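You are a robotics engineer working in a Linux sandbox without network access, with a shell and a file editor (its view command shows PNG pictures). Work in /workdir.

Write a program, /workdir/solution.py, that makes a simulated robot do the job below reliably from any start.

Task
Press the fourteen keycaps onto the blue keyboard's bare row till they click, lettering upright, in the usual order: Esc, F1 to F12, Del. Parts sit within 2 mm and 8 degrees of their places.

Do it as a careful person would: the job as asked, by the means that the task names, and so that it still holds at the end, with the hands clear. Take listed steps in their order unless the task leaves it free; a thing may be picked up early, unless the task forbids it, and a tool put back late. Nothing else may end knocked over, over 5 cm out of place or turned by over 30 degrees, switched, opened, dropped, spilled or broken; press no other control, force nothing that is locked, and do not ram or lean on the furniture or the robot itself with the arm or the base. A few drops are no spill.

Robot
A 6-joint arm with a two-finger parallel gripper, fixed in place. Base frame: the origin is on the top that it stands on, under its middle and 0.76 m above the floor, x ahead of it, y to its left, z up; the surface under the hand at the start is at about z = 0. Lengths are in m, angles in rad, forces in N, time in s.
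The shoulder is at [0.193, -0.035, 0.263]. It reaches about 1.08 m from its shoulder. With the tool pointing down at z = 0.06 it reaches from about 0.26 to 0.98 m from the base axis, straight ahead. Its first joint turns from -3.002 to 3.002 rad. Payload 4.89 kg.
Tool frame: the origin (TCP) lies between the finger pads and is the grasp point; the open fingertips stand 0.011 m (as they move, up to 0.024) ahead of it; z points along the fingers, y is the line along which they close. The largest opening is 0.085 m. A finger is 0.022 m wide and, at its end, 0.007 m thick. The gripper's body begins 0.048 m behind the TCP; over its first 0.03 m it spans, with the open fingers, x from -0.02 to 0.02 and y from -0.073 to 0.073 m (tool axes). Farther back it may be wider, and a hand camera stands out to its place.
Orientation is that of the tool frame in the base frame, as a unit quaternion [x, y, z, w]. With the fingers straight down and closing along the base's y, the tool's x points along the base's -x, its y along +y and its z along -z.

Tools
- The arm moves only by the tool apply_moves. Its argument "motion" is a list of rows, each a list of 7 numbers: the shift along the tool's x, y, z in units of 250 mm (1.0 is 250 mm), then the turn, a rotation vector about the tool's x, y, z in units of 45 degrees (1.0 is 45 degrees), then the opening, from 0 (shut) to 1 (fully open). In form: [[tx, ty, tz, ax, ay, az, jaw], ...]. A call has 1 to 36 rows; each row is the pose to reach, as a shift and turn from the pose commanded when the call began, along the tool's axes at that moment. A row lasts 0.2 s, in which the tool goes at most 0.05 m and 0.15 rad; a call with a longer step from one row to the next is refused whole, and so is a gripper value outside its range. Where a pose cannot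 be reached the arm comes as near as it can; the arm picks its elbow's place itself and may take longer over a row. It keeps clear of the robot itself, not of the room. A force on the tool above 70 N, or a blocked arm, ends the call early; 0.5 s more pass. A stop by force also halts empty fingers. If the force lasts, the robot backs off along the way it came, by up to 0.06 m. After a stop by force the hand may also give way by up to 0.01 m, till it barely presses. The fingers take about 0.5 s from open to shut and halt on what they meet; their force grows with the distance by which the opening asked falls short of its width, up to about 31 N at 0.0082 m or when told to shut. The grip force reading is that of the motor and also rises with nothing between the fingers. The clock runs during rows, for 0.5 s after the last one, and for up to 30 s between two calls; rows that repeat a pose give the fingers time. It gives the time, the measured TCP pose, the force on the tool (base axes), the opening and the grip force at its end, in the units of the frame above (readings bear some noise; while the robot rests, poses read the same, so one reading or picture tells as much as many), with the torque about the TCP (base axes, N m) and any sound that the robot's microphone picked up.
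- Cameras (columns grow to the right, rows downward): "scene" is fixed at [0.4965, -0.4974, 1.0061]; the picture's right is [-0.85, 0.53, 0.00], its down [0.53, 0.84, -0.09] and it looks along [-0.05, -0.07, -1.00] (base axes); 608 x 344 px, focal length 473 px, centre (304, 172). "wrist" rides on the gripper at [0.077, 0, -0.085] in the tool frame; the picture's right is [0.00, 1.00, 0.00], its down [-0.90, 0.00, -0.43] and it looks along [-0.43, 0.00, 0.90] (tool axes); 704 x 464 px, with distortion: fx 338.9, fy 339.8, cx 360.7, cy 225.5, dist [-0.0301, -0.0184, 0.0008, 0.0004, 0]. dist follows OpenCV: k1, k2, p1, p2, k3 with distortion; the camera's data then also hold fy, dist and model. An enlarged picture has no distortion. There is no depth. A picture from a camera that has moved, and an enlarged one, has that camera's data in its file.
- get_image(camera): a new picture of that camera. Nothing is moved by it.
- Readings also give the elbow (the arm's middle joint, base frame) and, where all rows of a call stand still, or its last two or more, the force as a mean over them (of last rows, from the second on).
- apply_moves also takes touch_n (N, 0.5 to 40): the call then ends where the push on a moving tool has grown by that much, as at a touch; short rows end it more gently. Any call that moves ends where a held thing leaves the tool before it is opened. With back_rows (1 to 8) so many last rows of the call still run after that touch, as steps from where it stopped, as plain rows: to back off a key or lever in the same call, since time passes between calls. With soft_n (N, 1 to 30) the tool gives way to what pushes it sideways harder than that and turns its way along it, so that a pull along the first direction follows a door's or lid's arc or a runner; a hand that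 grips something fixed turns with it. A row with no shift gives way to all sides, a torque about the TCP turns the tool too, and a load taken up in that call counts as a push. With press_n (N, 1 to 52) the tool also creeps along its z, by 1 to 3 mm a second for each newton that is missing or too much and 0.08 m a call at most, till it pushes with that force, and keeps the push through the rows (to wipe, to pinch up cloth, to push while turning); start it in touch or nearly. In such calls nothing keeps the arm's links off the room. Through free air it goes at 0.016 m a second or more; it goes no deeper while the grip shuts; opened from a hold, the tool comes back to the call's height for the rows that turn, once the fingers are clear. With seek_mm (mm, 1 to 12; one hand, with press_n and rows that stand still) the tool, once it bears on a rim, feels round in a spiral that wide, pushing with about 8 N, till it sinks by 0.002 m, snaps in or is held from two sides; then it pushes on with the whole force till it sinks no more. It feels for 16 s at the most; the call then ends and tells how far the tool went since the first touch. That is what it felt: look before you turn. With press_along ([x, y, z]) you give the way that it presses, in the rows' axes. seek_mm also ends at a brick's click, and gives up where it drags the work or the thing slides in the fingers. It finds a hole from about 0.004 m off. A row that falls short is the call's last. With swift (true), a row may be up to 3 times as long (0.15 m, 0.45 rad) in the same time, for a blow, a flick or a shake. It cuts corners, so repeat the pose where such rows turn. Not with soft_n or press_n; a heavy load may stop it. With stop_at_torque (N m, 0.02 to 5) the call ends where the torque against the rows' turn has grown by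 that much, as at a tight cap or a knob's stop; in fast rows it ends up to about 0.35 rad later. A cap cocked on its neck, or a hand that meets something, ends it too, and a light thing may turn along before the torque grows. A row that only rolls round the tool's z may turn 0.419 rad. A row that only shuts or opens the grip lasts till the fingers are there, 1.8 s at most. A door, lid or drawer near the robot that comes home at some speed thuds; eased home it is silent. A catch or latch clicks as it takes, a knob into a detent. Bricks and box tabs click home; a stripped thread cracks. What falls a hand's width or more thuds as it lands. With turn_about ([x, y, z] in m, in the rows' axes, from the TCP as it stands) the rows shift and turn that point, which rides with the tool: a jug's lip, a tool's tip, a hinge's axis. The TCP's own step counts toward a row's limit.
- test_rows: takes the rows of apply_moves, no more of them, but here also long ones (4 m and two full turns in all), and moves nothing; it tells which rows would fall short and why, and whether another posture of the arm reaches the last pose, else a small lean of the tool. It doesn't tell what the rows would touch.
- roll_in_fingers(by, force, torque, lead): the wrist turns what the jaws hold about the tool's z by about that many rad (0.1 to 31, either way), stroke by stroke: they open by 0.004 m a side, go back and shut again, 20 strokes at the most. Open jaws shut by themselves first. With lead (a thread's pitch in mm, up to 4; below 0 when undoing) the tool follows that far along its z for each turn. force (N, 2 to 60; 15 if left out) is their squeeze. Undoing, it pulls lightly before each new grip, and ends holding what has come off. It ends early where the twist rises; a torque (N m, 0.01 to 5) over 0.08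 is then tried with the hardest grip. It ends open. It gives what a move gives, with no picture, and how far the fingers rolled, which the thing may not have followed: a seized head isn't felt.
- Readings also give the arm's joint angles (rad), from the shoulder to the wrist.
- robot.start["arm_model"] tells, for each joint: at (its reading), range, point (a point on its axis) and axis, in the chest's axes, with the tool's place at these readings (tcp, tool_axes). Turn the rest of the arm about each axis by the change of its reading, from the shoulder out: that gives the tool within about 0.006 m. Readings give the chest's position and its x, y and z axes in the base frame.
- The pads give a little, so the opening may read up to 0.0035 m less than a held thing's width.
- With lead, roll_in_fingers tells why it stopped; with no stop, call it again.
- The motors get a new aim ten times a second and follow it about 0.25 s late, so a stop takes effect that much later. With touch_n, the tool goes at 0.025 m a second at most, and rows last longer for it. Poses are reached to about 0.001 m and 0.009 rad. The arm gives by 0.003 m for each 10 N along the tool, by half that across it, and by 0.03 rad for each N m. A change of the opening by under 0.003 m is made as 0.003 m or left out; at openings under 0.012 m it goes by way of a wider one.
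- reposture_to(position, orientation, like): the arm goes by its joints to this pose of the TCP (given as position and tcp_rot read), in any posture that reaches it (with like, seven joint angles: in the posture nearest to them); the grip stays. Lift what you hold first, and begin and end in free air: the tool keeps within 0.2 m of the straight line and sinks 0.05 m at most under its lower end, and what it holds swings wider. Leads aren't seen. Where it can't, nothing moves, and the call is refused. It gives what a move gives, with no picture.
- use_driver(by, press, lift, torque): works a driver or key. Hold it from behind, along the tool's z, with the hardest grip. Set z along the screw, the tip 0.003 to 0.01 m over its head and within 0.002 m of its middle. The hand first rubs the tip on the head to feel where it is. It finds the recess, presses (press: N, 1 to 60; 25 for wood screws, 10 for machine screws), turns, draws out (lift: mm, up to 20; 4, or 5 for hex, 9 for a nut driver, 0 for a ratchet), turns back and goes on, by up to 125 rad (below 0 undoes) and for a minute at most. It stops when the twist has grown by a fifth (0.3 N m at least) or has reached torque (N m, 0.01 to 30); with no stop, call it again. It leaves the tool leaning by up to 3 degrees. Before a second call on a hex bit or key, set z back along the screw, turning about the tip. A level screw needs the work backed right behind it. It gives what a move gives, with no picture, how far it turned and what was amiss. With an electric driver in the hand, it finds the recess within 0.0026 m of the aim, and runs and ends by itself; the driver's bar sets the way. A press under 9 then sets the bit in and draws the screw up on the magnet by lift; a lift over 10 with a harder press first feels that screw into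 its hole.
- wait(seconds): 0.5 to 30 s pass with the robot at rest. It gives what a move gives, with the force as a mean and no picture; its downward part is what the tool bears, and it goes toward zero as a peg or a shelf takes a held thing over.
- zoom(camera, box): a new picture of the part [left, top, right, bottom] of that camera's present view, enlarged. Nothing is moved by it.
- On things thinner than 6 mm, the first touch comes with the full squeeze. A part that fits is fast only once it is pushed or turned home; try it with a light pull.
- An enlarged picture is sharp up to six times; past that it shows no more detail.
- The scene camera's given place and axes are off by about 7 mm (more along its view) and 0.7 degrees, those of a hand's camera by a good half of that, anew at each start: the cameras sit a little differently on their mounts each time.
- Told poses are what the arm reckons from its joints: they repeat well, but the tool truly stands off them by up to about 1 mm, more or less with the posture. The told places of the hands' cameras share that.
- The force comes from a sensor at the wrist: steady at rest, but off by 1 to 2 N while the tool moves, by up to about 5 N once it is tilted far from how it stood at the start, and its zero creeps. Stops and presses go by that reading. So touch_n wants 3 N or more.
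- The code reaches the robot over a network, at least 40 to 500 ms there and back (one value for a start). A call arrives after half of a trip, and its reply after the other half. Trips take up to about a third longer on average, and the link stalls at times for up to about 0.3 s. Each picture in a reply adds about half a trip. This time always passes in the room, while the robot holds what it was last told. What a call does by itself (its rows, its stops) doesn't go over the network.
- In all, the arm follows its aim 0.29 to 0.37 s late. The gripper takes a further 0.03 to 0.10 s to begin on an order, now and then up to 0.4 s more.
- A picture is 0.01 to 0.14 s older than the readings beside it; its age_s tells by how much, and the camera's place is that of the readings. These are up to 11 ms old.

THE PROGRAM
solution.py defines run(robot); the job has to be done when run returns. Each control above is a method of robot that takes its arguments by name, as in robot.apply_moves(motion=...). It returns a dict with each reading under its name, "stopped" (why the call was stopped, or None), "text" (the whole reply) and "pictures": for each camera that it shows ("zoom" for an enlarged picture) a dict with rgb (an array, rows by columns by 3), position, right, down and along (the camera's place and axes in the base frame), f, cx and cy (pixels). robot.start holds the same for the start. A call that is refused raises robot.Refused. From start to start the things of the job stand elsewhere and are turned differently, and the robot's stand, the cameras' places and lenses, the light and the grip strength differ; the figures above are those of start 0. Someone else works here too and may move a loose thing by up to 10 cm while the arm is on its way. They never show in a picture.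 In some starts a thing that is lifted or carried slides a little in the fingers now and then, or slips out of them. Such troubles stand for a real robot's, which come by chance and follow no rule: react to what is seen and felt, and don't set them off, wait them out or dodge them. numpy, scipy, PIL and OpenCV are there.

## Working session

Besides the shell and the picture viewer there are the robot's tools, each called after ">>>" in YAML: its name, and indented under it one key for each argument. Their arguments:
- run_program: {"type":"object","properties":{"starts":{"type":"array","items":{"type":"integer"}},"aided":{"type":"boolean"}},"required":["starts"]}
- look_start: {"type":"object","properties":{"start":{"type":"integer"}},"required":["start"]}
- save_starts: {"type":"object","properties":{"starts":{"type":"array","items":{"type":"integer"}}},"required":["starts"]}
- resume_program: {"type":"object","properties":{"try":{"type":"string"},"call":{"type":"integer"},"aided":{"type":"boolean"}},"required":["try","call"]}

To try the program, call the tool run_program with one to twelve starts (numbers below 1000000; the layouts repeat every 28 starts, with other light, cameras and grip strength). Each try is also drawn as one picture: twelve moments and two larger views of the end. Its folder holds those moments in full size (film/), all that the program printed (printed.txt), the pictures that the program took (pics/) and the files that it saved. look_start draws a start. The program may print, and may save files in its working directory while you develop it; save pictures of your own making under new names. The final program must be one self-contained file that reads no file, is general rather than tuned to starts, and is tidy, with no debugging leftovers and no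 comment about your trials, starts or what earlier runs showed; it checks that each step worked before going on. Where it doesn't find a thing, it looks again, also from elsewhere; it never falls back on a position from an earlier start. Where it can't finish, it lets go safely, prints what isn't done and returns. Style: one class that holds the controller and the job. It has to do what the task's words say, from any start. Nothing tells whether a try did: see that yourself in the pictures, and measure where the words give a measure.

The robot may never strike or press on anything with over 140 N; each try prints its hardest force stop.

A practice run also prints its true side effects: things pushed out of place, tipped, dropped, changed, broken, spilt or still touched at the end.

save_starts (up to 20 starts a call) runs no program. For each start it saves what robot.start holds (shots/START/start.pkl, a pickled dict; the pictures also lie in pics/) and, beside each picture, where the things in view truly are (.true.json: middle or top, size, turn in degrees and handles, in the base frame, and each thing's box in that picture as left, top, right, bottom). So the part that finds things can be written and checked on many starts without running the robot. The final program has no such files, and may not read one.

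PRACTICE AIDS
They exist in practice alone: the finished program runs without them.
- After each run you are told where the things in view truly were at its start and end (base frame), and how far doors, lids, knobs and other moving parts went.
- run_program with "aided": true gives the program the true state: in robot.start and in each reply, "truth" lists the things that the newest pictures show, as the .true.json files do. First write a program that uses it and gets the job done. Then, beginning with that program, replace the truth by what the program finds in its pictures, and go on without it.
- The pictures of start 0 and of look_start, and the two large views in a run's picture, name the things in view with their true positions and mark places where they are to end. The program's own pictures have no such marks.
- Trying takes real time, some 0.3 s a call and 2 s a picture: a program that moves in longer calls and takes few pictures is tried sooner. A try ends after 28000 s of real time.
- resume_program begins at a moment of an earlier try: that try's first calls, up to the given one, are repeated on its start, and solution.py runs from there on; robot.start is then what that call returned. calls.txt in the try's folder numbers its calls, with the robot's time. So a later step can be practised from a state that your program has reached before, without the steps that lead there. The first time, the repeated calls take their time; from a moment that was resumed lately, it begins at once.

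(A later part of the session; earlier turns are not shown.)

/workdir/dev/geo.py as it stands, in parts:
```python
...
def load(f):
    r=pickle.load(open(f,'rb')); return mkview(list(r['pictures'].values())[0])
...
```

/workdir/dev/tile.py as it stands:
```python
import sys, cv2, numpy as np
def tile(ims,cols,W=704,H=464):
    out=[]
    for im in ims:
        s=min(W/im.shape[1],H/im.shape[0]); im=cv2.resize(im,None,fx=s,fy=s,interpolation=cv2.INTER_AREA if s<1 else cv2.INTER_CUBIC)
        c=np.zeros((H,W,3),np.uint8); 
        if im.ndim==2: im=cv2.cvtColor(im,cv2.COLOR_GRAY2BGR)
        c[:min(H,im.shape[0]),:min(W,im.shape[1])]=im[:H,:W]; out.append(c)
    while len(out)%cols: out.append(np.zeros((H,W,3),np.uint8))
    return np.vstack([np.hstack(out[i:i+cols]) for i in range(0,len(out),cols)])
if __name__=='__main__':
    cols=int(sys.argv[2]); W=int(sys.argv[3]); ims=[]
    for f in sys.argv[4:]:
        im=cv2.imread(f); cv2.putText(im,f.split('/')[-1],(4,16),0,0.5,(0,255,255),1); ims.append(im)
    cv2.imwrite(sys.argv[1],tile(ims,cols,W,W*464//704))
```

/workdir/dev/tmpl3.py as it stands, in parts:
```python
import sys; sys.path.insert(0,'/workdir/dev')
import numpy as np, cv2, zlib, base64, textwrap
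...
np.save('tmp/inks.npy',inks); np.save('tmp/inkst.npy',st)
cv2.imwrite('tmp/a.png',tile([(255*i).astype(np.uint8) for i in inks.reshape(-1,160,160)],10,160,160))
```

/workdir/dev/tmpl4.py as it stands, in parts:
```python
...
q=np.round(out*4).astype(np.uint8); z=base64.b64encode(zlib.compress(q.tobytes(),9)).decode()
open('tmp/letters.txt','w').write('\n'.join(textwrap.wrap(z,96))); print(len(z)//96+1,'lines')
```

```bash
mkdir -p /workdir/src && cd /workdir/src && cat > a_head.py <<'E'
"""Press the fourteen keycaps onto the bare row of the blue keyboard, from Esc to Del.

Poses are 4x4 matrices in the base frame, and most helpers take stacks of them. A cap's frame lies
in the middle of its foot, x along its lettering and z through its top. The row's frame lies in the
middle of the bare row, x from Esc to Del, at the level of a seated cap's foot.
"""
import base64
import itertools
import zlib
from types import SimpleNamespace

import cv2
import numpy as np
from numpy.linalg import inv, norm
from scipy import ndimage
from scipy.optimize import least_squares
from scipy.spatial.transform import Rotation

# The keyboard, its caps and their surroundings (m).
LABELS = ['Esc'] + [f'F{n}' for n in range(1, 13)] + ['Del']
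SEATS = 0.01905 * np.array([-7.5, -6, -5, -4, -3, -1.5, -0.5, 0.5, 1.5, 3, 4, 5, 6, 7.5])
CASE = (-0.163, 0.163, -0.125, 0.019)       # left, right, front, back in the row's frame
KEYS = (-0.153, 0.153, -0.117, -0.021)
ROW_HEIGHT, CASE_HEIGHT, KEYS_HEIGHT = 0.0243, 0.0183, 0.033
CAP_FOOT, CAP_TOP, CAP_HEIGHT = 0.0182, 0.0143, 0.0116
TRAY_RIM = 0.007
BENCH_STEPS = [(0.0, 0.021), (0.03, 0.08), (0.11, 0.19)]    # beyond its edge, height kept free

# The lettering of the caps: 14 patches of 44 x 44 cells with five shades of ink.
LETTER_CELL = 0.0003
LETTERS = np.frombuffer(zlib.decompress(base64.b64decode('''
@LETTERS@
''')), np.uint8).reshape(14, 44, 44).astype(np.float32) / 4

# The arm and the hand (m, rad).
SHOULDER = np.array([0.06, 0.0, 0.263])
SIDE_STEP, UPPER_ARM, FOREARM, WRIST, HAND = 0.134, 0.425, 0.3922, 0.1, 0.2421
JOINT_LOW = np.array([-2.9, -1.6, 0.15, -1.1, -2.9, -3.0])
JOINT_HIGH = np.array([2.9, 1.9, 2.83, 4.7, -0.3, 3.0]) * [1, 1, 1, 1, -9, 1]
FULL_OPENING, TIP, PAD_FLAT, PAD_CORNER = 0.085, 0.0244, 0.007, 0.004
HAND_BALLS = np.array(                      # x, y, z in the tool's frame, and radius
    [(0, side * y, z, 0.018) for side in (-1, 1) for y, z in ((.03, -.02), (.05, -.05), (.052, -.075))]
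    + [(0, 0, -0.08, 0.035), (-0.042, 0, -0.1, 0.028), (0.082, 0, -0.099, 0.024)]
    + [(0, 0, z, 0.044) for z in (-0.12, -0.16, -0.2, -0.24, -0.275)])

# How the job is done (m, N).
GRIP_HEIGHT = 0.004         # of the fingertips over the foot of a held cap
OPEN, RELEASE = 0.027, 0.024
HOVER = 0.05
TOUCH, HARDEST_PUSH = 4.0, 52.0
MAP_CELL, MAP_HALF = 0.002, 1.4
UP = np.array([0.0, 0.0, 1.0])


# ---------------------------------------------------------------------------------- geometry

def pose(position=(0, 0, 0), turn=(0, 0, 0)):
    """The poses with these positions and rotation vectors."""
    position, turn = np.broadcast_arrays(np.array(position, float), np.array(turn, float))
    result = np.zeros(position.shape[:-1] + (4, 4))
    matrices = Rotation.from_rotvec(turn.reshape(-1, 3).copy()).as_matrix()
    result[..., :3, :3] = matrices.reshape(position.shape + (3,))
    result[..., :3, 3] = position
    result[..., 3, 3] = 1
    return result


def spin(angle, axis=UP):
    return pose(turn=np.multiply.outer(angle, axis))


def lifted(poses, height):
    return pose(np.multiply.outer(height, UP)) @ poses


def turn_of(poses):
    return Rotation.from_matrix(poses[..., :3, :3]).as_rotvec()


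def place_of(poses):
    return poses[..., :3, 3]


def apply(poses, points):
    return np.asarray(points) @ poses[..., :3, :3].swapaxes(-1, -2) + poses[..., None, :3, 3]


def gap(first, second):
    """The distance and the angle between poses."""
    step = inv(first) @ second
    return norm(place_of(step), axis=-1), norm(turn_of(step), axis=-1)


def between(first, second, shares):
    step = inv(first) @ second
    return first @ pose(np.multiply.outer(shares, place_of(step)), np.multiply.outer(shares, turn_of(step)))


def unit(vectors):
    return vectors / np.maximum(norm(vectors, axis=-1, keepdims=True), 1e-9)


def dot(first, second):
    return (first * second).sum(-1)


def ring(count):
    angles = np.arange(count) * 2 * np.pi / count
    return np.c_[np.cos(angles), np.sin(angles), np.zeros(count)]


def lattice(count, cell):
    """A square of points round the origin, laid out as a picture seen from above."""
    x, y = np.meshgrid(*[(np.arange(count) - (count - 1) / 2) * cell] * 2)
    return np.stack([x, -y, 0 * x], -1)


def within(points, box, margin=0.0):
    x, y = points[..., 0], points[..., 1]
    return (x > box[0] - margin) & (x < box[1] + margin) & (y > box[2] - margin) & (y < box[3] + margin)


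# ---------------------------------------------------------------------------------- the arm

def arm_for(tools):
    """Joint angles (elbow up), the middles of the arm's housings and whether it can stand so."""
    x, z = tools[..., :3, 0], tools[..., :3, 2]
    last = place_of(tools) - HAND * z - SHOULDER
    radius = np.maximum(norm(last[..., :2], axis=-1), SIDE_STEP)
    base = np.arctan2(last[..., 1], last[..., 0]) - np.arcsin(SIDE_STEP / radius)
    ahead = np.stack([np.cos(base), np.sin(base), 0 * base], -1)
    left = np.cross(UP, ahead)
    link = unit(np.cross(z, left))
    middle = last - WRIST * link
    out, high = dot(middle, ahead), middle[..., 2]
    cosine = (out ** 2 + high ** 2 - UPPER_ARM ** 2 - FOREARM ** 2) / (2 * UPPER_ARM * FOREARM)
    elbow = np.arccos(np.clip(cosine, -1, 1))
    upper = np.arctan2(out, high) - np.arctan2(FOREARM * np.sin(elbow), UPPER_ARM + FOREARM * np.cos(elbow))
    angles = np.stack([base, upper, elbow,
                       upper + elbow - np.arctan2(-link[..., 2], dot(link, ahead)),
                       np.arctan2(dot(z, np.cross(left, link)), dot(z, left)),
                       np.arctan2(dot(z, np.cross(x, link)), -dot(link, x))], -1)
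    possible = (((angles > JOINT_LOW) & (angles < JOINT_HIGH)).all(-1) & (radius > SIDE_STEP + 0.02)
                & (np.hypot(out, np.maximum(high, 0)) > 0.157))
    housings = SHOULDER + np.stack([middle - share * left for share in (-0.02, 0.05, 0.11, 0.15)], -2)
    return angles, housings, possible


def tool_for(angles):
    """The tool's poses at these joint angles."""
    base, upper, elbow, pitch, lean, roll = np.moveaxis(angles, -1, 0)
    y_axis = (0, 1, 0)
    return (pose(SHOULDER) @ spin(base) @ pose((0, SIDE_STEP, 0)) @ spin(upper, y_axis)
            @ pose(UP * UPPER_ARM) @ spin(elbow, y_axis) @ pose(UP * FOREARM) @ spin(-pitch, y_axis)
            @ pose((WRIST, 0, 0)) @ spin(-lean - np.pi / 2, (1, 0, 0)) @ spin(roll + np.pi) @ pose(UP * HAND))


def finger_points(opening):
    """Points on the outline of the fingers' lower ends, in the tool's frame."""
    pad = [(x, thick, TIP - back) for thick in (0.0005, 0.004, 0.0075)
           for x, back in ((0, 0), (.0035, 0), (.007, 0), (.01, .0012), (.011, .004), (.011, .012))]
    link = [(x, thick, TIP - back) for x in (0, 0.0075) for thick, back in ((.011, .007), (.014, .01), (.017, .024))]
    points = np.array(pad + link) + (0, opening / 2, 0)
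    return np.vstack([points * (x, y, 1) for x in (-1, 1) for y in (-1, 1)])


def grips_on(cap):
    """The ways to take a cap by two opposite sides.

    The hand may lean about its closing line, and that line may be askew to the sides, as the cap
    turns into line when the fingers shut. Gives the tool's poses, the cap's pose in the tool once
    it is held, the openings needed and how awkward each grip is.
    """
    quarter, lean, skew = np.array(list(itertools.product(
        np.arange(4) * np.pi / 2, np.radians(np.arange(-40, 56, 5)), np.radians([0, -15, 15, -28, 28])))).T
    across = (cap @ spin(quarter))[:, :3, 1]
    down = unit(across * across[:, 2:] - UP)
    square = pose(apply(cap, [UP * CAP_HEIGHT / 2]).repeat(len(lean), 0))
    square[:, :3, :3] = np.stack([np.cross(across, down), across, down], -1)
    pivot = -PAD_FLAT * np.clip(lean / 0.45, -1, 1)
    sink = CAP_HEIGHT / 2 - GRIP_HEIGHT - PAD_CORNER - (PAD_FLAT - abs(pivot)) * abs(np.sin(lean))
    hand = (pose(np.outer(sink, UP)) @ spin(lean, (0, 1, 0))
            @ pose(np.c_[-pivot, 0 * pivot, np.full_like(pivot, PAD_CORNER - TIP)]))
    usable = abs(across[:, 2]) < 0.55
    cost = (lean / 0.7) ** 2 * np.where(lean < 0, 1.6, 1) + 4 * abs(skew) + 4 * abs(across[:, 2])
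    return SimpleNamespace(tool=(square @ spin(skew) @ hand)[usable], held=(inv(square @ hand) @ cap)[usable],
                           opening=(OPEN + 0.012 * abs(skew))[usable], cost=cost[usable])


def tip_height(held):
    """How far the pads end above the foot of a cap that is held so."""
    corners = [(x, 0, TIP - PAD_CORNER) for x in (-PAD_FLAT, PAD_FLAT)]
    return apply(inv(held), corners)[..., 2].min(-1) - PAD_CORNER


E
sed -i 's/^JOINT_LOW = .*/JOINT_LOW = np.array([-2.9, -1.6, 0.15, -1.1, 0.3, -3.0])/; s/^JOINT_HIGH = .*/JOINT_HIGH = np.array([2.9, 1.9, 2.83, 4.7, 2.84, 3.0])/' a_head.py
cat > b_vision.py <<'E'
# ---------------------------------------------------------------------------------- pictures

def view_of(picture, mount=np.eye(4)):
    """A picture with its camera, whose told pose is corrected by `mount`."""
    axes = Rotation.from_matrix(np.column_stack([picture[key] for key in ('right', 'down', 'along')]))
    told = pose(picture['position'], axes.as_rotvec())
    lens = np.array([[picture['f'], 0, picture['cx'] - 0.5],
                     [0, picture.get('fy', picture['f']), picture['cy'] - 0.5], [0, 0, 1]])
    return SimpleNamespace(image=np.asarray(picture['rgb'], np.float32), told=told, pose=told @ mount,
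                           lens=lens, distortion=np.array(picture.get('dist', np.zeros(5)), float))


def project(view, points):
    local = apply(inv(view.pose), points)
    x, y = np.moveaxis(local[..., :2] / np.maximum(local[..., 2:], 1e-3), -1, 0)
    k1, k2, p1, p2, k3 = view.distortion
    square = np.minimum(x * x + y * y, 2.0)
    gain = 1 + square * (k1 + square * (k2 + square * k3))
    bent = np.stack([x * gain + 2 * p1 * x * y + p2 * (square + 2 * x * x),
                     y * gain + 2 * p2 * x * y + p1 * (square + 2 * y * y)], -1)
    return bent * view.lens.diagonal()[:2] + view.lens[:2, 2]


def on_level(view, pixels, level):
    """Where the lines of sight through these pixels meet a level plane."""
    if len(pixels) == 0:
        return np.zeros((0, 3))
    flat = cv2.undistortPoints(np.array(pixels, float)[:, None], view.lens, view.distortion)[:, 0]
    rays = np.c_[flat, np.ones(len(flat))] @ view.pose[:3, :3].T
    return place_of(view.pose) + rays * (level - view.pose[2, 3]) / np.minimum(rays[:, 2:], -1e-3)


def sample(view, image, points):
    """The values of an image of this view at a lattice of points; zero outside the picture."""
    pixels = project(view, points).astype(np.float32)
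    values = cv2.remap(np.asarray(image, np.float32), pixels.reshape(-1, *pixels.shape[-2:]), None, cv2.INTER_LINEAR)
    return values.reshape(pixels.shape[:-1] + image.shape[2:])


def pixels_per_metre(view, point):
    return view.lens[0, 0] / max(apply(inv(view.pose), [point])[0, 2], 0.05)


def channels(view, blur=0.8):
    return np.moveaxis(cv2.GaussianBlur(view.image, (0, 0), blur) + 4, -1, 0)


def blobs(view, mask, level, least, most):
    """The pixel centres of the mask's patches that lie whole in the picture and have such areas (m2)."""
    _, _, stats, centres = cv2.connectedComponentsWithStats(mask.astype(np.uint8))
    whole = (stats[:, :2] > 0).all(1) & (stats[:, :2] + stats[:, 2:4] < mask.shape[::-1]).all(1)
    whole &= stats[:, 4] > 8
    areas = stats[whole, 4] / [pixels_per_metre(view, p) ** 2 for p in on_level(view, centres[whole], level)]
    return centres[whole][(areas > least) & (areas < most)]


def find_desk(view):
    """The desk in a picture of the room, or None.

    Its frame has x along the wall, the longest side with something light beyond it, and y pointing
    away from that wall. Gives that frame and the box that the wood fills in it.
    """
    red, green, blue = channels(view)
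    wood = ndimage.binary_opening((red > 1.11 * green) & (red < 1.6 * green) & (green > 1.18 * blue)
                                  & (red > 45), iterations=2)
    parts, count = ndimage.label(wood)
    if count == 0:
        return None
    wood = parts == 1 + np.bincount(parts.ravel())[1:].argmax()
    light = (green > 0.7 * np.median(green[wood])) & (blue > 0.8 * green) & (blue < 1.15 * green)
    rim = on_level(view, np.argwhere(wood & ~ndimage.binary_erosion(wood))[:, ::-1], 0)
    outward = ring(720)
    depth = outward @ rim.T
    depth -= np.quantile(depth, 0.98, axis=1, keepdims=True)
    beyond = sample(view, light, rim + 0.04 * outward[:, None])
    support = (np.exp(-(depth / 0.006) ** 2) * beyond).sum(1)
    if support.max() < 40:
        return None
    frame = spin(support.argmax() * np.pi / 360 + np.pi / 2)
    low, high = np.quantile(apply(inv(frame), rim), [0.02, 0.98], axis=0)
    return frame, np.array([low[0], high[0], low[1], high[1]])


def find_keyboard(view, around, reach):
    """The row's rough pose by the keyboard's blue frame and band, searched round a point, or None."""
    red, green, blue = channels(view)
    cell, size = 0.004, 111
    points = around + lattice(2 * int(reach / cell) + size, cell)
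    seen = sample(view, (blue > 1.17 * green) & (blue > 1.4 * red), points - UP * (ROW_HEIGHT - CASE_HEIGHT))
    best, found = 0.25, None
    for turned in spin(np.radians(np.arange(0, 360, 3))):
        local = apply(inv(turned), lattice(size, cell))
        case = within(local, CASE) & ~within(local, KEYS)
        rest = within(local, CASE, 0.02) & ~case
        scores = cv2.matchTemplate(seen, (case / case.sum() - rest / rest.sum()).astype(np.float32), cv2.TM_CCORR)
        _, score, _, (column, line) = cv2.minMaxLoc(scores)
        if score > best:
            best, found = score, pose(points[line + size // 2, column + size // 2]) @ turned
    return found


def find_stems(view, level):
    """The pixels of the red stems of bare switches."""
    red, green, blue = channels(view, 0.6)
    redness = np.minimum(red - green, red - 2 * green + blue) / (red + 15)
    return blobs(view, ndimage.binary_fill_holes(redness > 0.22), level, 20e-6, 110e-6)


def match_stems(view, row, bare):
    """Pairs the stems in view with the bare seats of a roughly known row: seat numbers and pixels."""
    pixels = find_stems(view, row[2, 3])
    best, pairs = 0.5, (np.zeros(0, int), np.zeros((0, 2)))
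    for rise, angle in itertools.product(np.linspace(-0.012, 0.012, 5), np.linspace(-0.06, 0.06, 7)):
        local = apply(inv(row @ spin(angle)), on_level(view, pixels, row[2, 3] + rise))
        offsets = (local[:, 0] + 1j * local[:, 1])[:, None] - SEATS[bare]
        for shift in offsets[abs(offsets) < 0.025]:
            misses = abs(offsets - shift)
            score = np.maximum(1 - (misses.min(0) / 0.005) ** 2, 0).sum() - 10 * abs(shift)
            if score > best:
                hit = misses.min(0) < 0.004
                best, pairs = score, (np.array(bare)[hit], pixels[misses.argmin(0)[hit]])
    return pairs


def warmth_of(view):
    red, green, blue = channels(view)
    return np.log(red / blue), green


def ink_of(view, point):
    """How much darker than their surroundings the thin strokes in a picture are."""
    scale = pixels_per_metre(view, point)
    green = cv2.GaussianBlur(view.image[..., 1], (0, 0), max(0.7, 0.0001 * scale)) + 4
    brush = cv2.getStructuringElement(cv2.MORPH_ELLIPSE, (2 * round(0.0013 * scale) + 1,) * 2)
    return 1 - green / cv2.morphologyEx(green, cv2.MORPH_CLOSE, brush)


def standard(patches, blur):
    patches = ndimage.gaussian_filter(patches, blur, axes=(-2, -1)).reshape(*patches.shape[:-2], -1)
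    patches = patches - patches.mean(-1, keepdims=True)
    return patches / np.maximum(patches.std(-1, keepdims=True), 0.05)


def align_lettering(view, ink, cap, number, slack):
    """Refines a cap's pose by its lettering; `slack` is how far it may tilt about its x and y."""
    nudge = np.array([1e-4, 1e-4, 4e-4, 0.02, 0.02, 0.02])
    trials = pose(*np.split(np.vstack([np.zeros(6), np.diag(nudge)]), 2, axis=1))
    firmness = (nudge / [0.02, 0.02, 0.01, *slack, 1.0]) ** 2
    top, grid = cap @ pose(UP * CAP_HEIGHT), lattice(44, LETTER_CELL).reshape(-1, 3)
    moved = np.zeros(6)
    for blur in (2.0, 2.0, 2.0, 1.3, 1.3, 1.3, 0.8, 0.8, 0.8, 0.8):
        wanted = standard(LETTERS[number], blur)
        seen = standard(sample(view, ink, apply(top @ trials, grid).reshape(-1, 44, 44, 3)), blur)
        slope = seen[1:] - seen[0]
        step = np.linalg.solve(0.1 * slope @ slope.T + np.diag(firmness),
                               0.1 * slope @ (wanted - seen[0]) - firmness * moved)
        step /= max(1, abs(step).max() / 10)
        moved += step
        top = top @ pose(*np.split(step * nudge, 2))
    return SimpleNamespace(number=number, pose=top @ pose(-UP * CAP_HEIGHT), score=(wanted * seen[0]).mean())


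def read_cap(view, guess, slack=(0.002, 0.002), turns=36):
    """The best reading of a cap that lies near `guess` and about as tilted: number, pose and score."""
    ink = ink_of(view, place_of(guess))
    small = [cv2.GaussianBlur(cv2.resize(letters, (22, 22), interpolation=cv2.INTER_AREA), (0, 0), 0.7)
             for letters in LETTERS]
    grid = lattice(112, LETTER_CELL)
    peaks = []
    for frame in guess @ spin(np.arange(turns) * 2 * np.pi / turns):
        patch = sample(view, ink, apply(frame, grid + UP * CAP_HEIGHT))
        patch = cv2.GaussianBlur(cv2.resize(patch, (56, 56), interpolation=cv2.INTER_AREA), (0, 0), 0.7)
        patch[::2, ::2] += 0.05
        for number, letters in enumerate(small):
            _, score, _, (column, line) = cv2.minMaxLoc(cv2.matchTemplate(patch, letters, cv2.TM_CCOEFF_NORMED))
            peaks.append((score, number, frame, 2 * LETTER_CELL * np.array([column - 17, 17 - line, 0])))
    _, number, frame, offset = max(peaks, key=lambda peak: peak[0])
    first = align_lettering(view, ink, frame @ pose(offset), number, slack)
    seen = standard(sample(view, ink, apply(first.pose, lattice(44, LETTER_CELL) + UP * CAP_HEIGHT)), 0.8)
    rivals = np.argsort(standard(LETTERS, 0.8) @ seen)[-4:]
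    readings = [align_lettering(view, ink, frame @ pose(offset), rival, slack) for rival in rivals if rival != number]
    return max([first] + readings, key=lambda reading: reading.score)


E
cat > ../dev/build.py <<'E'
import sys,os
R='/workdir/'
parts=[p for p in ('a_head.py','b_vision.py','c_job.py') if os.path.exists(R+'src/'+p)]
s=''.join(open(R+'src/'+p).read() for p in parts).replace('@LETTERS@',open(R+'tmp/letters.txt').read())
open(R+'dev/sol.py','w').write(s)
for h in sys.argv[1:]: s+='\n'+open(R+'dev/'+h).read()
if len(parts)==3: open(R+'solution.py','w').write(s)
E
cd /workdir && python3 dev/build.py && cat > dev/t1.py <<'E'
import sys,pickle,json,time,glob; sys.path.insert(0,'/workdir/dev')
from sol import *
np.set_printoptions(precision=3,suppress=True,linewidth=170)
for s in range(40):
    d=pickle.load(open(f'shots/{s}/start.pkl','rb')); v=view_of(d['pictures']['scene'])
    T=pose(d['position'],Rotation.from_quat(d['tcp_rot']).as_rotvec()); q,_,ok=arm_for(T)
    assert ok and abs(q-np.delete(d['joint angles'],2)).max()<0.01 and abs(tool_for(q)-T).max()<1e-6,(q,d['joint angles'])
    t=json.load(open(f'shots/{s}/pics/000_scene.true.json'))['things']
    kb=[x for x in t if 'keyboard' in x['name']][0]; row=pose([*kb['centre'][:2],kb['foot_top_z'][0]+ROW_HEIGHT])@spin(np.radians(kb['yaw']))@pose((0,.053,0))
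    c=np.array([x['centre'] for x in t if x['name']=='keycap'])
    t0=time.time(); f,box=find_desk(v); mid=apply(f,[[box[:2].mean(),box[2:].mean(),0.014]])[0]
    r=find_keyboard(v,mid,0.5); e=inv(row)@r; lc=apply(inv(f),c); lr=apply(inv(f),apply(row,[[0,-.053,0]]))[0]
    print(s,len(c),round(np.degrees(turn_of(f)[2]),1),box,'w',round(box[3]-box[2],3),'capgap',np.array([lc[:,1].min()-box[2],box[3]-lc[:,1].max()]),'along',np.array([lc[:,0].min(),lc[:,0].max(),box[0],box[1]])-lr[0],'kb',np.round(place_of(e)[:2]*1e3),round(np.degrees(turn_of(e)[2]),1),round(time.time()-t0,1))
E
python3 dev/t1.py
```

```text
0 14 45.0 [-0.501  0.103 -1.093 -0.529] w 0.564 capgap [0.043 0.103] along [ 0.069  0.325 -0.262  0.342] kb [-2. -5.] -1.0 0.5
1 14 89.0 [-0.708  0.163 -1.078 -0.523] w 0.555 capgap [0.049 0.062] along [ 0.142  0.404 -0.397  0.474] kb [-15.  32.] -1.0 0.3
2 14 135.0 [-0.479  0.102 -1.001 -0.435] w 0.566 capgap [0.044 0.049] along [ 0.045  0.33  -0.224  0.357] kb [6. 6.] -1.0 0.3
3 14 45.0 [-0.708  0.145 -1.131 -0.569] w 0.562 capgap [0.121 0.032] along [ 0.095  0.378 -0.452  0.401] kb [1. 1.] -1.0 0.3
4 14 90.5 [-0.351  0.217 -0.646 -0.08 ] w 0.566 capgap [0.01  0.166] along [-0.282  0.213 -0.325  0.243] kb [-5.  7.] 0.0 0.3
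5 14 135.0 [-1.094 -0.533 -0.093  0.405] w 0.498 capgap [0.018 0.238] along [-0.336  0.146 -0.367  0.194] kb [-1. -0.] -1.0 0.3
6 14 89.5 [-0.47   0.098 -1.082 -0.527] w 0.555 capgap [0.034 0.03 ] along [ 0.092  0.347 -0.197  0.371] kb [ 6. -2.] 0.0 0.3
7 14 90.5 [-0.683  0.166 -1.036 -0.486] w 0.55 capgap [0.028 0.05 ] along [ 0.024  0.329 -0.482  0.367] kb [-8. 14.] 3.0 0.4
8 14 135.0 [-0.536  0.146 -1.083 -0.522] w 0.561 capgap [0.033 0.036] along [ 0.118  0.346 -0.308  0.374] kb [-1. -3.] -1.0 0.3
9 14 134.5 [-0.509  0.165 -1.098 -0.54 ] w 0.558 capgap [ 0.072 -0.001] along [-0.001  0.307 -0.336  0.338] kb [-7. -9.] -2.0 0.3
10 14 136.0 [-0.724  0.174 -0.993 -0.43 ] w 0.563 capgap [0.048 0.011] along [ 0.142  0.409 -0.44   0.458] kb [ 6. -2.] 0.0 0.3
11 14 90.5 [-0.418  0.12  -1.139 -0.58 ] w 0.56 capgap [0.036 0.039] along [ 0.027  0.341 -0.188  0.35 ] kb [-8. 13.] -1.0 0.3
12 14 97.0 [-0.835  0.102 -1.146 -0.498] w 0.648 capgap [0.064 0.15 ] along [ 0.197  0.383 -0.477  0.46 ] kb [3. 1.] 1.0 0.4
13 14 -0.5 [-0.216  0.655 -0.343  0.231] w 0.574 capgap [0.043 0.017] along [-0.008  0.287 -0.546  0.325] kb [3. 1.] -1.0 0.3
14 14 135.0 [-0.712  0.137 -1.085 -0.527] w 0.558 capgap [0.047 0.044] along [ 0.115  0.378 -0.46   0.389] kb [-6.  8.] 1.0 0.4
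15 14 -135.0 [-1.126 -0.572 -0.147  0.697] w 0.844 capgap [0.018 0.477] along [-0.252  0.175 -0.356  0.198] kb [ 6. -6.] -1.0 0.3
16 14 135.0 [-0.698  0.091 -0.991 -0.427] w 0.565 capgap [0.032 0.058] along [ 0.039  0.315 -0.421  0.368] kb [ 1. -8.] -0.0 0.3
17 14 135.5 [-1.128 -0.57  -0.138  0.552] w 0.69 capgap [0.012 0.502] along [-0.171  0.286 -0.254  0.304] kb [-2.  3.] -1.0 0.3
18 14 -0.0 [ 0.061  0.646 -0.349  0.221] w 0.569 capgap [0.035 0.031] along [-0.019  0.28  -0.274  0.311] kb [ 1. 13.] 0.0 0.3
19 14 136.0 [-0.566  0.147 -1.093 -0.529] w 0.563 capgap [0.033 0.02 ] along [ 0.007  0.283 -0.391  0.322] kb [-7. -5.] -0.0 0.3
20 14 135.5 [-0.672  0.098 -0.974 -0.418] w 0.556 capgap [0.019 0.039] along [ 0.114  0.346 -0.391  0.378] kb [-7.  5.] 1.0 0.3
21 14 135.0 [-0.614  0.158 -1.033 -0.477] w 0.556 capgap [0.025 0.059] along [ 0.05   0.386 -0.346  0.426] kb [  4. -13.] 0.0 0.3
22 14 134.5 [-0.683  0.153 -1.062 -0.517] w 0.545 capgap [0.038 0.049] along [ 0.114  0.386 -0.388  0.448] kb [  16. -152.] -179.0 0.3
23 14 44.5 [-0.675  0.175 -1.037 -0.474] w 0.563 capgap [0.029 0.055] along [ 0.122  0.381 -0.426  0.423] kb [  5. -16.] 0.0 0.3
24 14 -179.5 [-1.088 -0.527 -0.08   0.558] w 0.638 capgap [0.001 0.22 ] along [-0.187  0.232 -0.31   0.252] kb [-2.  6.] 0.0 0.3
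25 14 90.5 [-0.632  0.092 -1.053 -0.502] w 0.551 capgap [0.075 0.049] along [ 0.02   0.342 -0.365  0.358] kb [22. -2.] 2.0 0.3
26 14 134.0 [-0.575  0.163 -1.088 -0.524] w 0.564 capgap [0.045 0.072] along [ 0.079  0.369 -0.342  0.396] kb [9. 8.] -3.0 0.3
27 14 134.5 [-0.495  0.131 -0.988 -0.436] w 0.552 capgap [0.029 0.042] along [-0.012  0.302 -0.321  0.305] kb [-8. 10.] -0.0 0.4
28 14 44.0 [-0.759  0.14  -1.077 -0.507] w 0.57 capgap [0.026 0.126] along [ 0.073  0.324 -0.533  0.365] kb [  15. -111.] 179.0 0.3
29 14 90.5 [-0.746  0.113 -1.081 -0.53 ] w 0.551 capgap [0.056 0.057] along [ 0.138  0.407 -0.415  0.444] kb [ 2. 12.] -1.0 0.3
30 14 135.5 [-0.432  0.08  -0.977 -0.417] w 0.56 capgap [0.02  0.066] along [ 0.043  0.33  -0.171  0.342] kb [-13.  -5.] 2.0 0.3
31 14 44.0 [-0.671  0.189 -1.139 -0.579] w 0.56 capgap [0.131 0.02 ] along [ 0.09   0.374 -0.43   0.43 ] kb [  -3. -142.] 179.0 0.3
32 14 90.0 [-0.338  0.236 -0.665  0.151] w 0.816 capgap [0.03  0.399] along [-0.28   0.214 -0.315  0.259] kb [ 4. -7.] 0.0 0.3
33 14 136.0 [-1.093 -0.534 -0.071  0.4  ] w 0.47 capgap [0.006 0.214] along [-0.34   0.14  -0.371  0.189] kb [-9.  5.] 2.0 0.3
34 14 -179.0 [-1.196 -0.523 -0.077  0.523] w 0.6 capgap [0.02  0.316] along [-0.294  0.195 -0.442  0.231] kb [-1. 12.] 0.0 0.5
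35 14 90.0 [-0.703  0.163 -1.022 -0.465] w 0.557 capgap [0.014 0.07 ] along [ 0.022  0.327 -0.509  0.357] kb [-13.   4.] 0.0 0.3
36 14 135.0 [-0.613  0.153 -1.045 -0.504] w 0.542 capgap [-0.005  0.054] along [ 0.118  0.346 -0.386  0.381] kb [-25.  16.] 2.0 0.3
37 14 135.5 [-0.697  0.137 -1.067 -0.506] w 0.561 capgap [0.044 0.032] along [-0.007  0.304 -0.51   0.324] kb [17.  5.] -2.0 0.3
38 14 135.0 [-0.667  0.184 -0.962 -0.41 ] w 0.552 capgap [0.017 0.03 ] along [ 0.139  0.41  -0.395  0.456] kb [ 5. 47.] 0.0 0.3
39 14 -179.5 [-1.133 -0.577 -0.149  0.611] w 0.76 capgap [0.038 0.409] along [-0.328  0.156 -0.358  0.198] kb [-5. -9.] 2.0 0.3
```

```bash
cd /workdir && cat > dev/t2.py <<'E'
import sys,pickle,json,time,glob; sys.path.insert(0,'/workdir/dev')
from sol import *
from tile import tile
ims=[]
for s in map(int,sys.argv[1:]):
    d=pickle.load(open(f'shots/{s}/start.pkl','rb')); v=view_of(d['pictures']['scene'])
    red, green, blue = channels(v)
    wood = ndimage.binary_opening((red > 1.11 * green) & (red < 1.6 * green) & (green > 1.18 * blue) & (red > 45), iterations=2)
    light = (green > 0.7 * np.median(green[wood])) & (blue > 0.8 * green) & (blue < 1.15 * green)
    bl=(blue > 1.17 * green) & (blue > 1.4 * red)
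    im=v.image[...,::-1].astype(np.uint8).copy()
    for m,c in((wood,(0,0,255)),(light,(0,255,0)),(bl,(255,255,0))): im[m&~ndimage.binary_erosion(m)]=c
    cv2.putText(im,str(s),(4,16),0,.6,(0,255,255),2); ims.append(im)
cv2.imwrite('tmp/a.png',tile(ims,3,608,344))
E
python3 dev/t2.py 4 5 12 15 17 22 24 28 31 32 34 38
```

```text
(no output)
```

View /workdir/tmp/a.png

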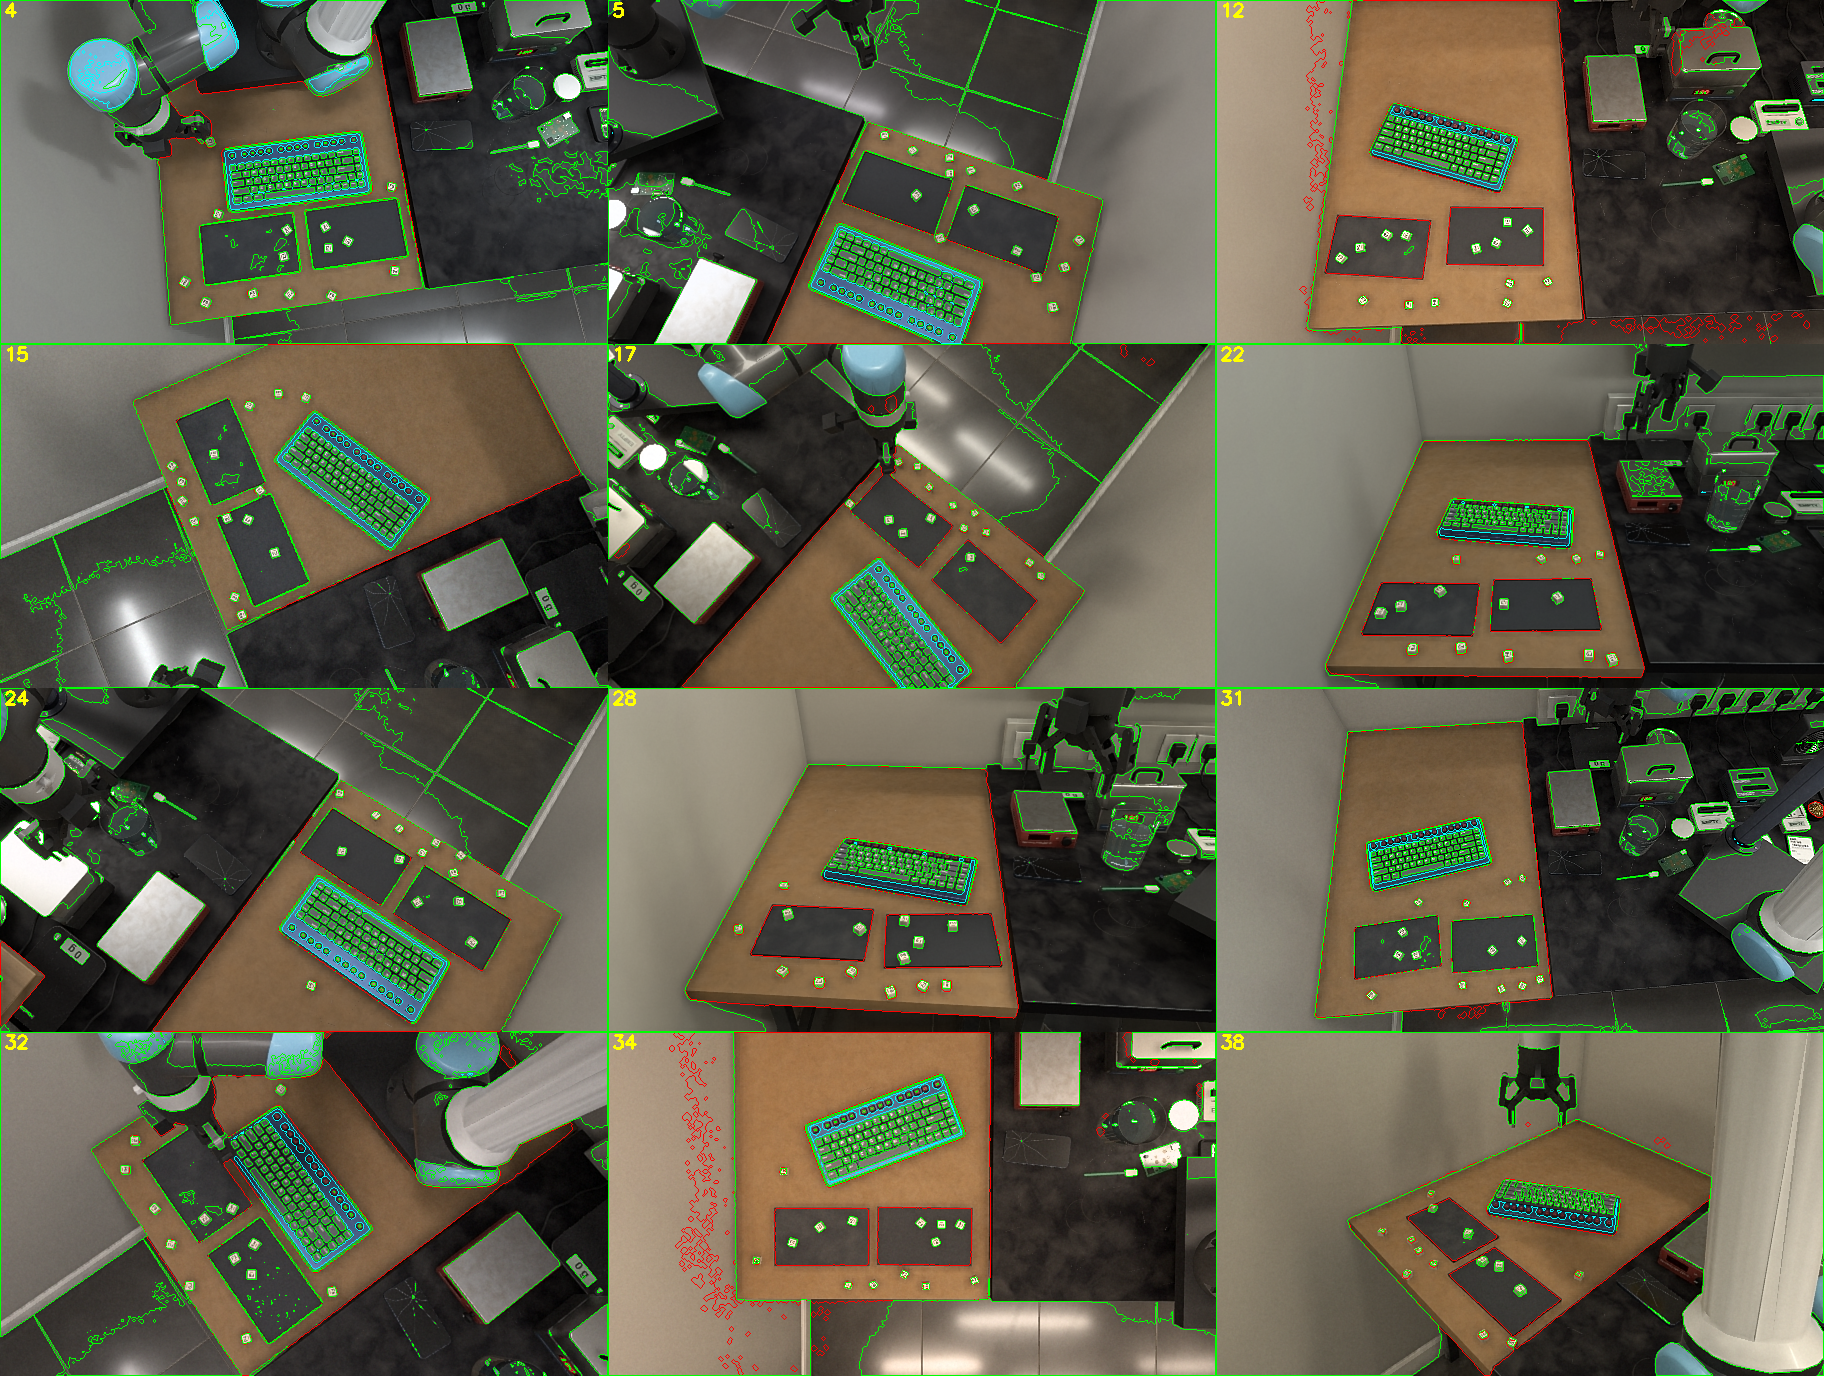

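```bash
cd /workdir && python3 - <<'E'
import re
s=open('src/b_vision.py').read()
a=s.index('def find_desk(view):'); b=s.index('def find_stems(')
s=s[:a]+'''def warmth_of(view):
    """How far each pixel tends to red rather than blue, and how bright it is."""
    red, green, blue = channels(view)
    return np.log(red / blue), green


def largest_part(mask):
    parts, _ = ndimage.label(ndimage.binary_opening(mask, iterations=2))
    return parts == 1 + np.bincount(parts.ravel(), minlength=2)[1:].argmax()


def find_desk(view):
    """The wooden desk in a picture of the room, or None.

    It stands lengthwise between a light wall and a dark bench. Gives a frame with x along the wall
    and y toward the bench, the box that the wood fills in it and which of its two ends are in view.
    """
    red, green, blue = channels(view)
    warmth, _ = warmth_of(view)
    brown = (red > 1.06 * green) & (red < 1.6 * green) & (red > 45)
    wood = largest_part(brown & (warmth > np.median(warmth) + 0.25))
    if wood.sum() < 3000:
        return None
    grey = np.median(warmth[~wood])
    wood = largest_part(brown & (warmth > grey + 0.65 * (np.median(warmth[wood]) - grey)))
    outline = np.argwhere(wood & ~ndimage.binary_erosion(wood))[:, ::-1]
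    inner = ((outline > 2) & (outline < np.array(wood.shape[::-1]) - 3)).all(1)
    rim, outward = on_level(view, outline, 0), ring(720)
    depth = outward @ rim.T
    extent = np.quantile(depth, 0.98, axis=1)
    on_side = np.exp(-((depth - extent[:, None]) / 0.006) ** 2) * inner
    length = on_side.sum(1)
    wall = np.argmax(np.sqrt(length * np.roll(length, 360)) / (extent + np.roll(extent, 360)) ** 2)
    if length[wall] < 25:
        return None
    lightness = (sample(view, green, rim + 0.025 * outward[:, None]) * on_side).sum(1) / (length + 1)
    wall = max(wall, wall - 360, key=lambda side: lightness[side])
    end, wall, other_end, bench = (wall + np.array([-180, 0, 180, 360])) % 720
    return (spin(other_end * np.pi / 360), np.array([-extent[end], extent[other_end], -extent[wall], extent[bench]]),
            length[[end, other_end]] > 50)


def find_keyboard(view, around, reach):
    """The row's rough pose by the keyboard's blue frame and band, searched round a point, or None."""
    red, green, blue = channels(view)
    cell, size = 0.004, 111
    points = around + lattice(2 * int(reach / cell) + size, cell)
    seen = sample(view, (blue > 1.15 * green) & (blue > 1.35 * red), points - UP * (ROW_HEIGHT - CASE_HEIGHT))
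    best, found = 0.2, None
    for turned in spin(np.radians(np.arange(0, 360, 3))):
        local = apply(inv(turned), lattice(size, cell))
        case = within(local, CASE) & ~within(local, KEYS)
        rest = within(local, CASE, 0.02) & ~case
        scores = cv2.matchTemplate(seen, (case / case.sum() - rest / rest.sum()).astype(np.float32), cv2.TM_CCORR)
        _, score, _, (column, line) = cv2.minMaxLoc(scores)
        if score > best:
            best, found = score, pose(points[line + size // 2, column + size // 2]) @ turned
    return found


'''+s[b:]
a=s.index('def match_stems('); b=s.index('def ink_of(')
s=s[:a]+'''def match_stems(view, row, bare):
    """Pairs the stems in view with the bare seats of a row that is known roughly, or but for a half turn.

    Gives the row that fits them best, the seats' numbers and the stems' pixels.
    """
    pixels = find_stems(view, row[2, 3])
    best, pairs = 0.5, (row, np.zeros(0, int), np.zeros((0, 2)))
    halves = (row, row @ pose((0, CASE[2] + CASE[3], 0)) @ spin(np.pi))
    for half, rise, angle in itertools.product(halves, np.linspace(-0.012, 0.012, 5), np.linspace(-0.08, 0.08, 9)):
        trial = half @ spin(angle)
        local = apply(inv(trial), on_level(view, pixels, row[2, 3] + rise))
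        offsets = (local[:, 0] + 1j * local[:, 1])[:, None] - SEATS[bare]
        for shift in offsets[(abs(offsets.real) < 0.025) & (abs(offsets.imag) < 0.045)]:
            misses = abs(offsets - shift)
            score = np.maximum(1 - (misses.min(0) / 0.005) ** 2, 0).sum() - 10 * abs(shift) - abs(angle)
            if score > best:
                hit = misses.min(0) < 0.004
                best = score
                pairs = trial @ pose((shift.real, shift.imag, 0)), np.array(bare)[hit], pixels[misses.argmin(0)[hit]]
    return pairs


'''+s[b:]
open('src/b_vision.py','w').write(s)
t=open('dev/t1.py').read().replace('f,box=find_desk(v)','f,box,ends=find_desk(v)').replace(",box,'w'",",ends*1,'w'")
open('dev/t1.py','w').write(t)
E
python3 dev/build.py && python3 dev/t1.py
```

```text
0 14 45.0 [0 1] w 0.562 capgap [0.042 0.103] along [ 0.069  0.325 -0.262  0.34 ] kb [-1. -4.] -1.0 0.5
1 14 89.0 [1 1] w 0.552 capgap [0.047 0.061] along [ 0.142  0.404 -0.389  0.474] kb [-17.  32.] -1.0 0.3
2 14 134.5 [0 1] w 0.562 capgap [0.042 0.047] along [ 0.047  0.331 -0.225  0.356] kb [8. 7.] -1.0 0.3
3 14 45.0 [1 1] w 0.557 capgap [0.117 0.03 ] along [ 0.095  0.378 -0.449  0.397] kb [3. 1.] -1.0 0.3
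4 14 0.5 [0 1] w 0.568 capgap [0.043 0.03 ] along [-0.101  0.288 -0.267  0.299] kb [-5.  7.] 0.0 0.3
5 14 44.5 [0 1] w 0.558 capgap [0.031 0.046] along [ 0.071  0.31  -0.17   0.33 ] kb [-3. -2.] -1.0 0.4
6 14 89.5 [0 1] w 0.554 capgap [0.033 0.03 ] along [ 0.092  0.347 -0.197  0.37 ] kb [ 7. -2.] 0.0 0.3
7 14 90.0 [1 1] w 0.547 capgap [0.026 0.047] along [ 0.022  0.327 -0.475  0.367] kb [-7. 13.] 0.0 0.3
8 14 135.0 [0 1] w 0.559 capgap [0.031 0.036] along [ 0.118  0.346 -0.308  0.372] kb [-5. -2.] -1.0 0.4
9 14 134.5 [0 1] w 0.556 capgap [ 0.07  -0.002] along [-0.001  0.307 -0.335  0.336] kb [ -9. -11.] -2.0 0.4
10 14 136.0 [1 1] w 0.561 capgap [0.047 0.011] along [ 0.142  0.409 -0.436  0.443] kb [ 6. -5.] 0.0 0.3
11 14 90.5 [0 1] w 0.559 capgap [0.035 0.039] along [ 0.027  0.341 -0.188  0.348] kb [-8. 14.] -1.0 0.4
12 14 89.5 [0 1] w 0.561 capgap [0.042 0.073] along [ 0.192  0.367 -0.446  0.408] kb [2. 1.] 1.0 0.3
13 14 -0.5 [0 1] w 0.572 capgap [0.041 0.017] along [-0.008  0.287 -0.544  0.323] kb [ 4. -3.] -1.0 0.3
14 14 135.0 [1 1] w 0.554 capgap [0.044 0.043] along [ 0.115  0.378 -0.458  0.387] kb [-8.  6.] 1.0 0.3
15 14 135.0 [1 1] w 0.553 capgap [0.103 0.022] along [ 0.017  0.366 -0.459  0.383] kb [ 2. -8.] -1.0 0.3
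16 14 135.0 [0 1] w 0.565 capgap [0.032 0.058] along [ 0.039  0.315 -0.421  0.368] kb [ 1. -8.] -0.0 0.3
17 14 45.0 [0 1] w 0.551 capgap [0.08  0.015] along [ 0.154  0.33  -0.347  0.341] kb [-3.  1.] -1.0 0.3
18 14 0.0 [0 1] w 0.567 capgap [0.033 0.031] along [-0.019  0.28  -0.273  0.311] kb [-3. 12.] 0.0 0.4
19 14 136.0 [0 1] w 0.564 capgap [0.034 0.02 ] along [ 0.007  0.283 -0.391  0.322] kb [-7. -5.] -0.0 0.4
20 14 135.5 [0 1] w 0.553 capgap [0.016 0.039] along [ 0.114  0.346 -0.39   0.376] kb [-5.  8.] 1.0 0.3
21 14 135.0 [0 1] w 0.553 capgap [0.022 0.059] along [ 0.05   0.386 -0.345  0.426] kb [  4. -10.] 0.0 0.3
22 14 134.5 [1 1] w 0.543 capgap [0.036 0.049] along [ 0.114  0.386 -0.381  0.448] kb [  17. -156.] -179.0 0.3
23 14 44.5 [1 1] w 0.554 capgap [0.021 0.054] along [ 0.122  0.381 -0.418  0.42 ] kb [  6. -16.] 0.0 0.3
24 14 90.0 [0 1] w 0.558 capgap [0.123 0.017] along [-0.127  0.292 -0.348  0.292] kb [-0.  7.] 0.0 0.4
25 14 90.5 [0 1] w 0.551 capgap [0.075 0.049] along [ 0.02   0.342 -0.365  0.359] kb [22. -2.] 2.0 0.3
26 14 134.0 [0 1] w 0.564 capgap [0.045 0.072] along [ 0.079  0.369 -0.342  0.396] kb [9. 8.] -3.0 0.4
27 14 134.5 [0 1] w 0.548 capgap [0.025 0.041] along [-0.012  0.302 -0.32   0.3  ] kb [-9. 10.] -0.0 0.3
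28 14 43.5 [1 1] w 0.565 capgap [0.026 0.123] along [ 0.075  0.324 -0.524  0.365] kb [  14. -113.] 179.0 0.3
29 14 90.5 [1 1] w 0.546 capgap [0.052 0.056] along [ 0.138  0.407 -0.404  0.443] kb [ 4. 14.] -1.0 0.3
30 14 135.5 [0 1] w 0.557 capgap [0.018 0.066] along [ 0.043  0.33  -0.171  0.339] kb [-11.  -3.] 2.0 0.3
31 14 44.5 [1 1] w 0.556 capgap [0.126 0.02 ] along [ 0.093  0.376 -0.427  0.417] kb [ -3. -10.] -1.0 0.4
32 14 0.5 [0 1] w 0.574 capgap [0.034 0.045] along [-0.101  0.288 -0.494  0.317] kb [ 3. -9.] 0.0 0.4
33 14 45.0 [0 1] w 0.556 capgap [0.032 0.042] along [ 0.069  0.311 -0.153  0.322] kb [-10.   7.] 2.0 0.3
34 14 90.0 [0 1] w 0.562 capgap [0.041 0.03 ] along [ 0.09   0.348 -0.225  0.365] kb [ 2. 13.] 0.0 0.3
35 14 89.5 [1 1] w 0.554 capgap [0.013 0.067] along [ 0.02   0.325 -0.505  0.356] kb [-14.   6.] 0.0 0.3
36 14 134.5 [0 1] w 0.542 capgap [-0.002  0.052] along [ 0.119  0.346 -0.385  0.381] kb [-26.  16.] 2.0 0.3
37 14 135.0 [0 1] w 0.56 capgap [0.043 0.031] along [-0.004  0.305 -0.509  0.321] kb [12.  6.] 1.0 0.3
38 14 134.5 [1 1] w 0.539 capgap [0.004 0.028] along [ 0.137  0.41  -0.381  0.453] kb [ 5. 44.] 0.0 0.4
39 14 90.5 [0 1] w 0.553 capgap [0.027 0.041] along [ 0.027  0.341 -0.38   0.376] kb [-4. -8.] 2.0 0.3
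```

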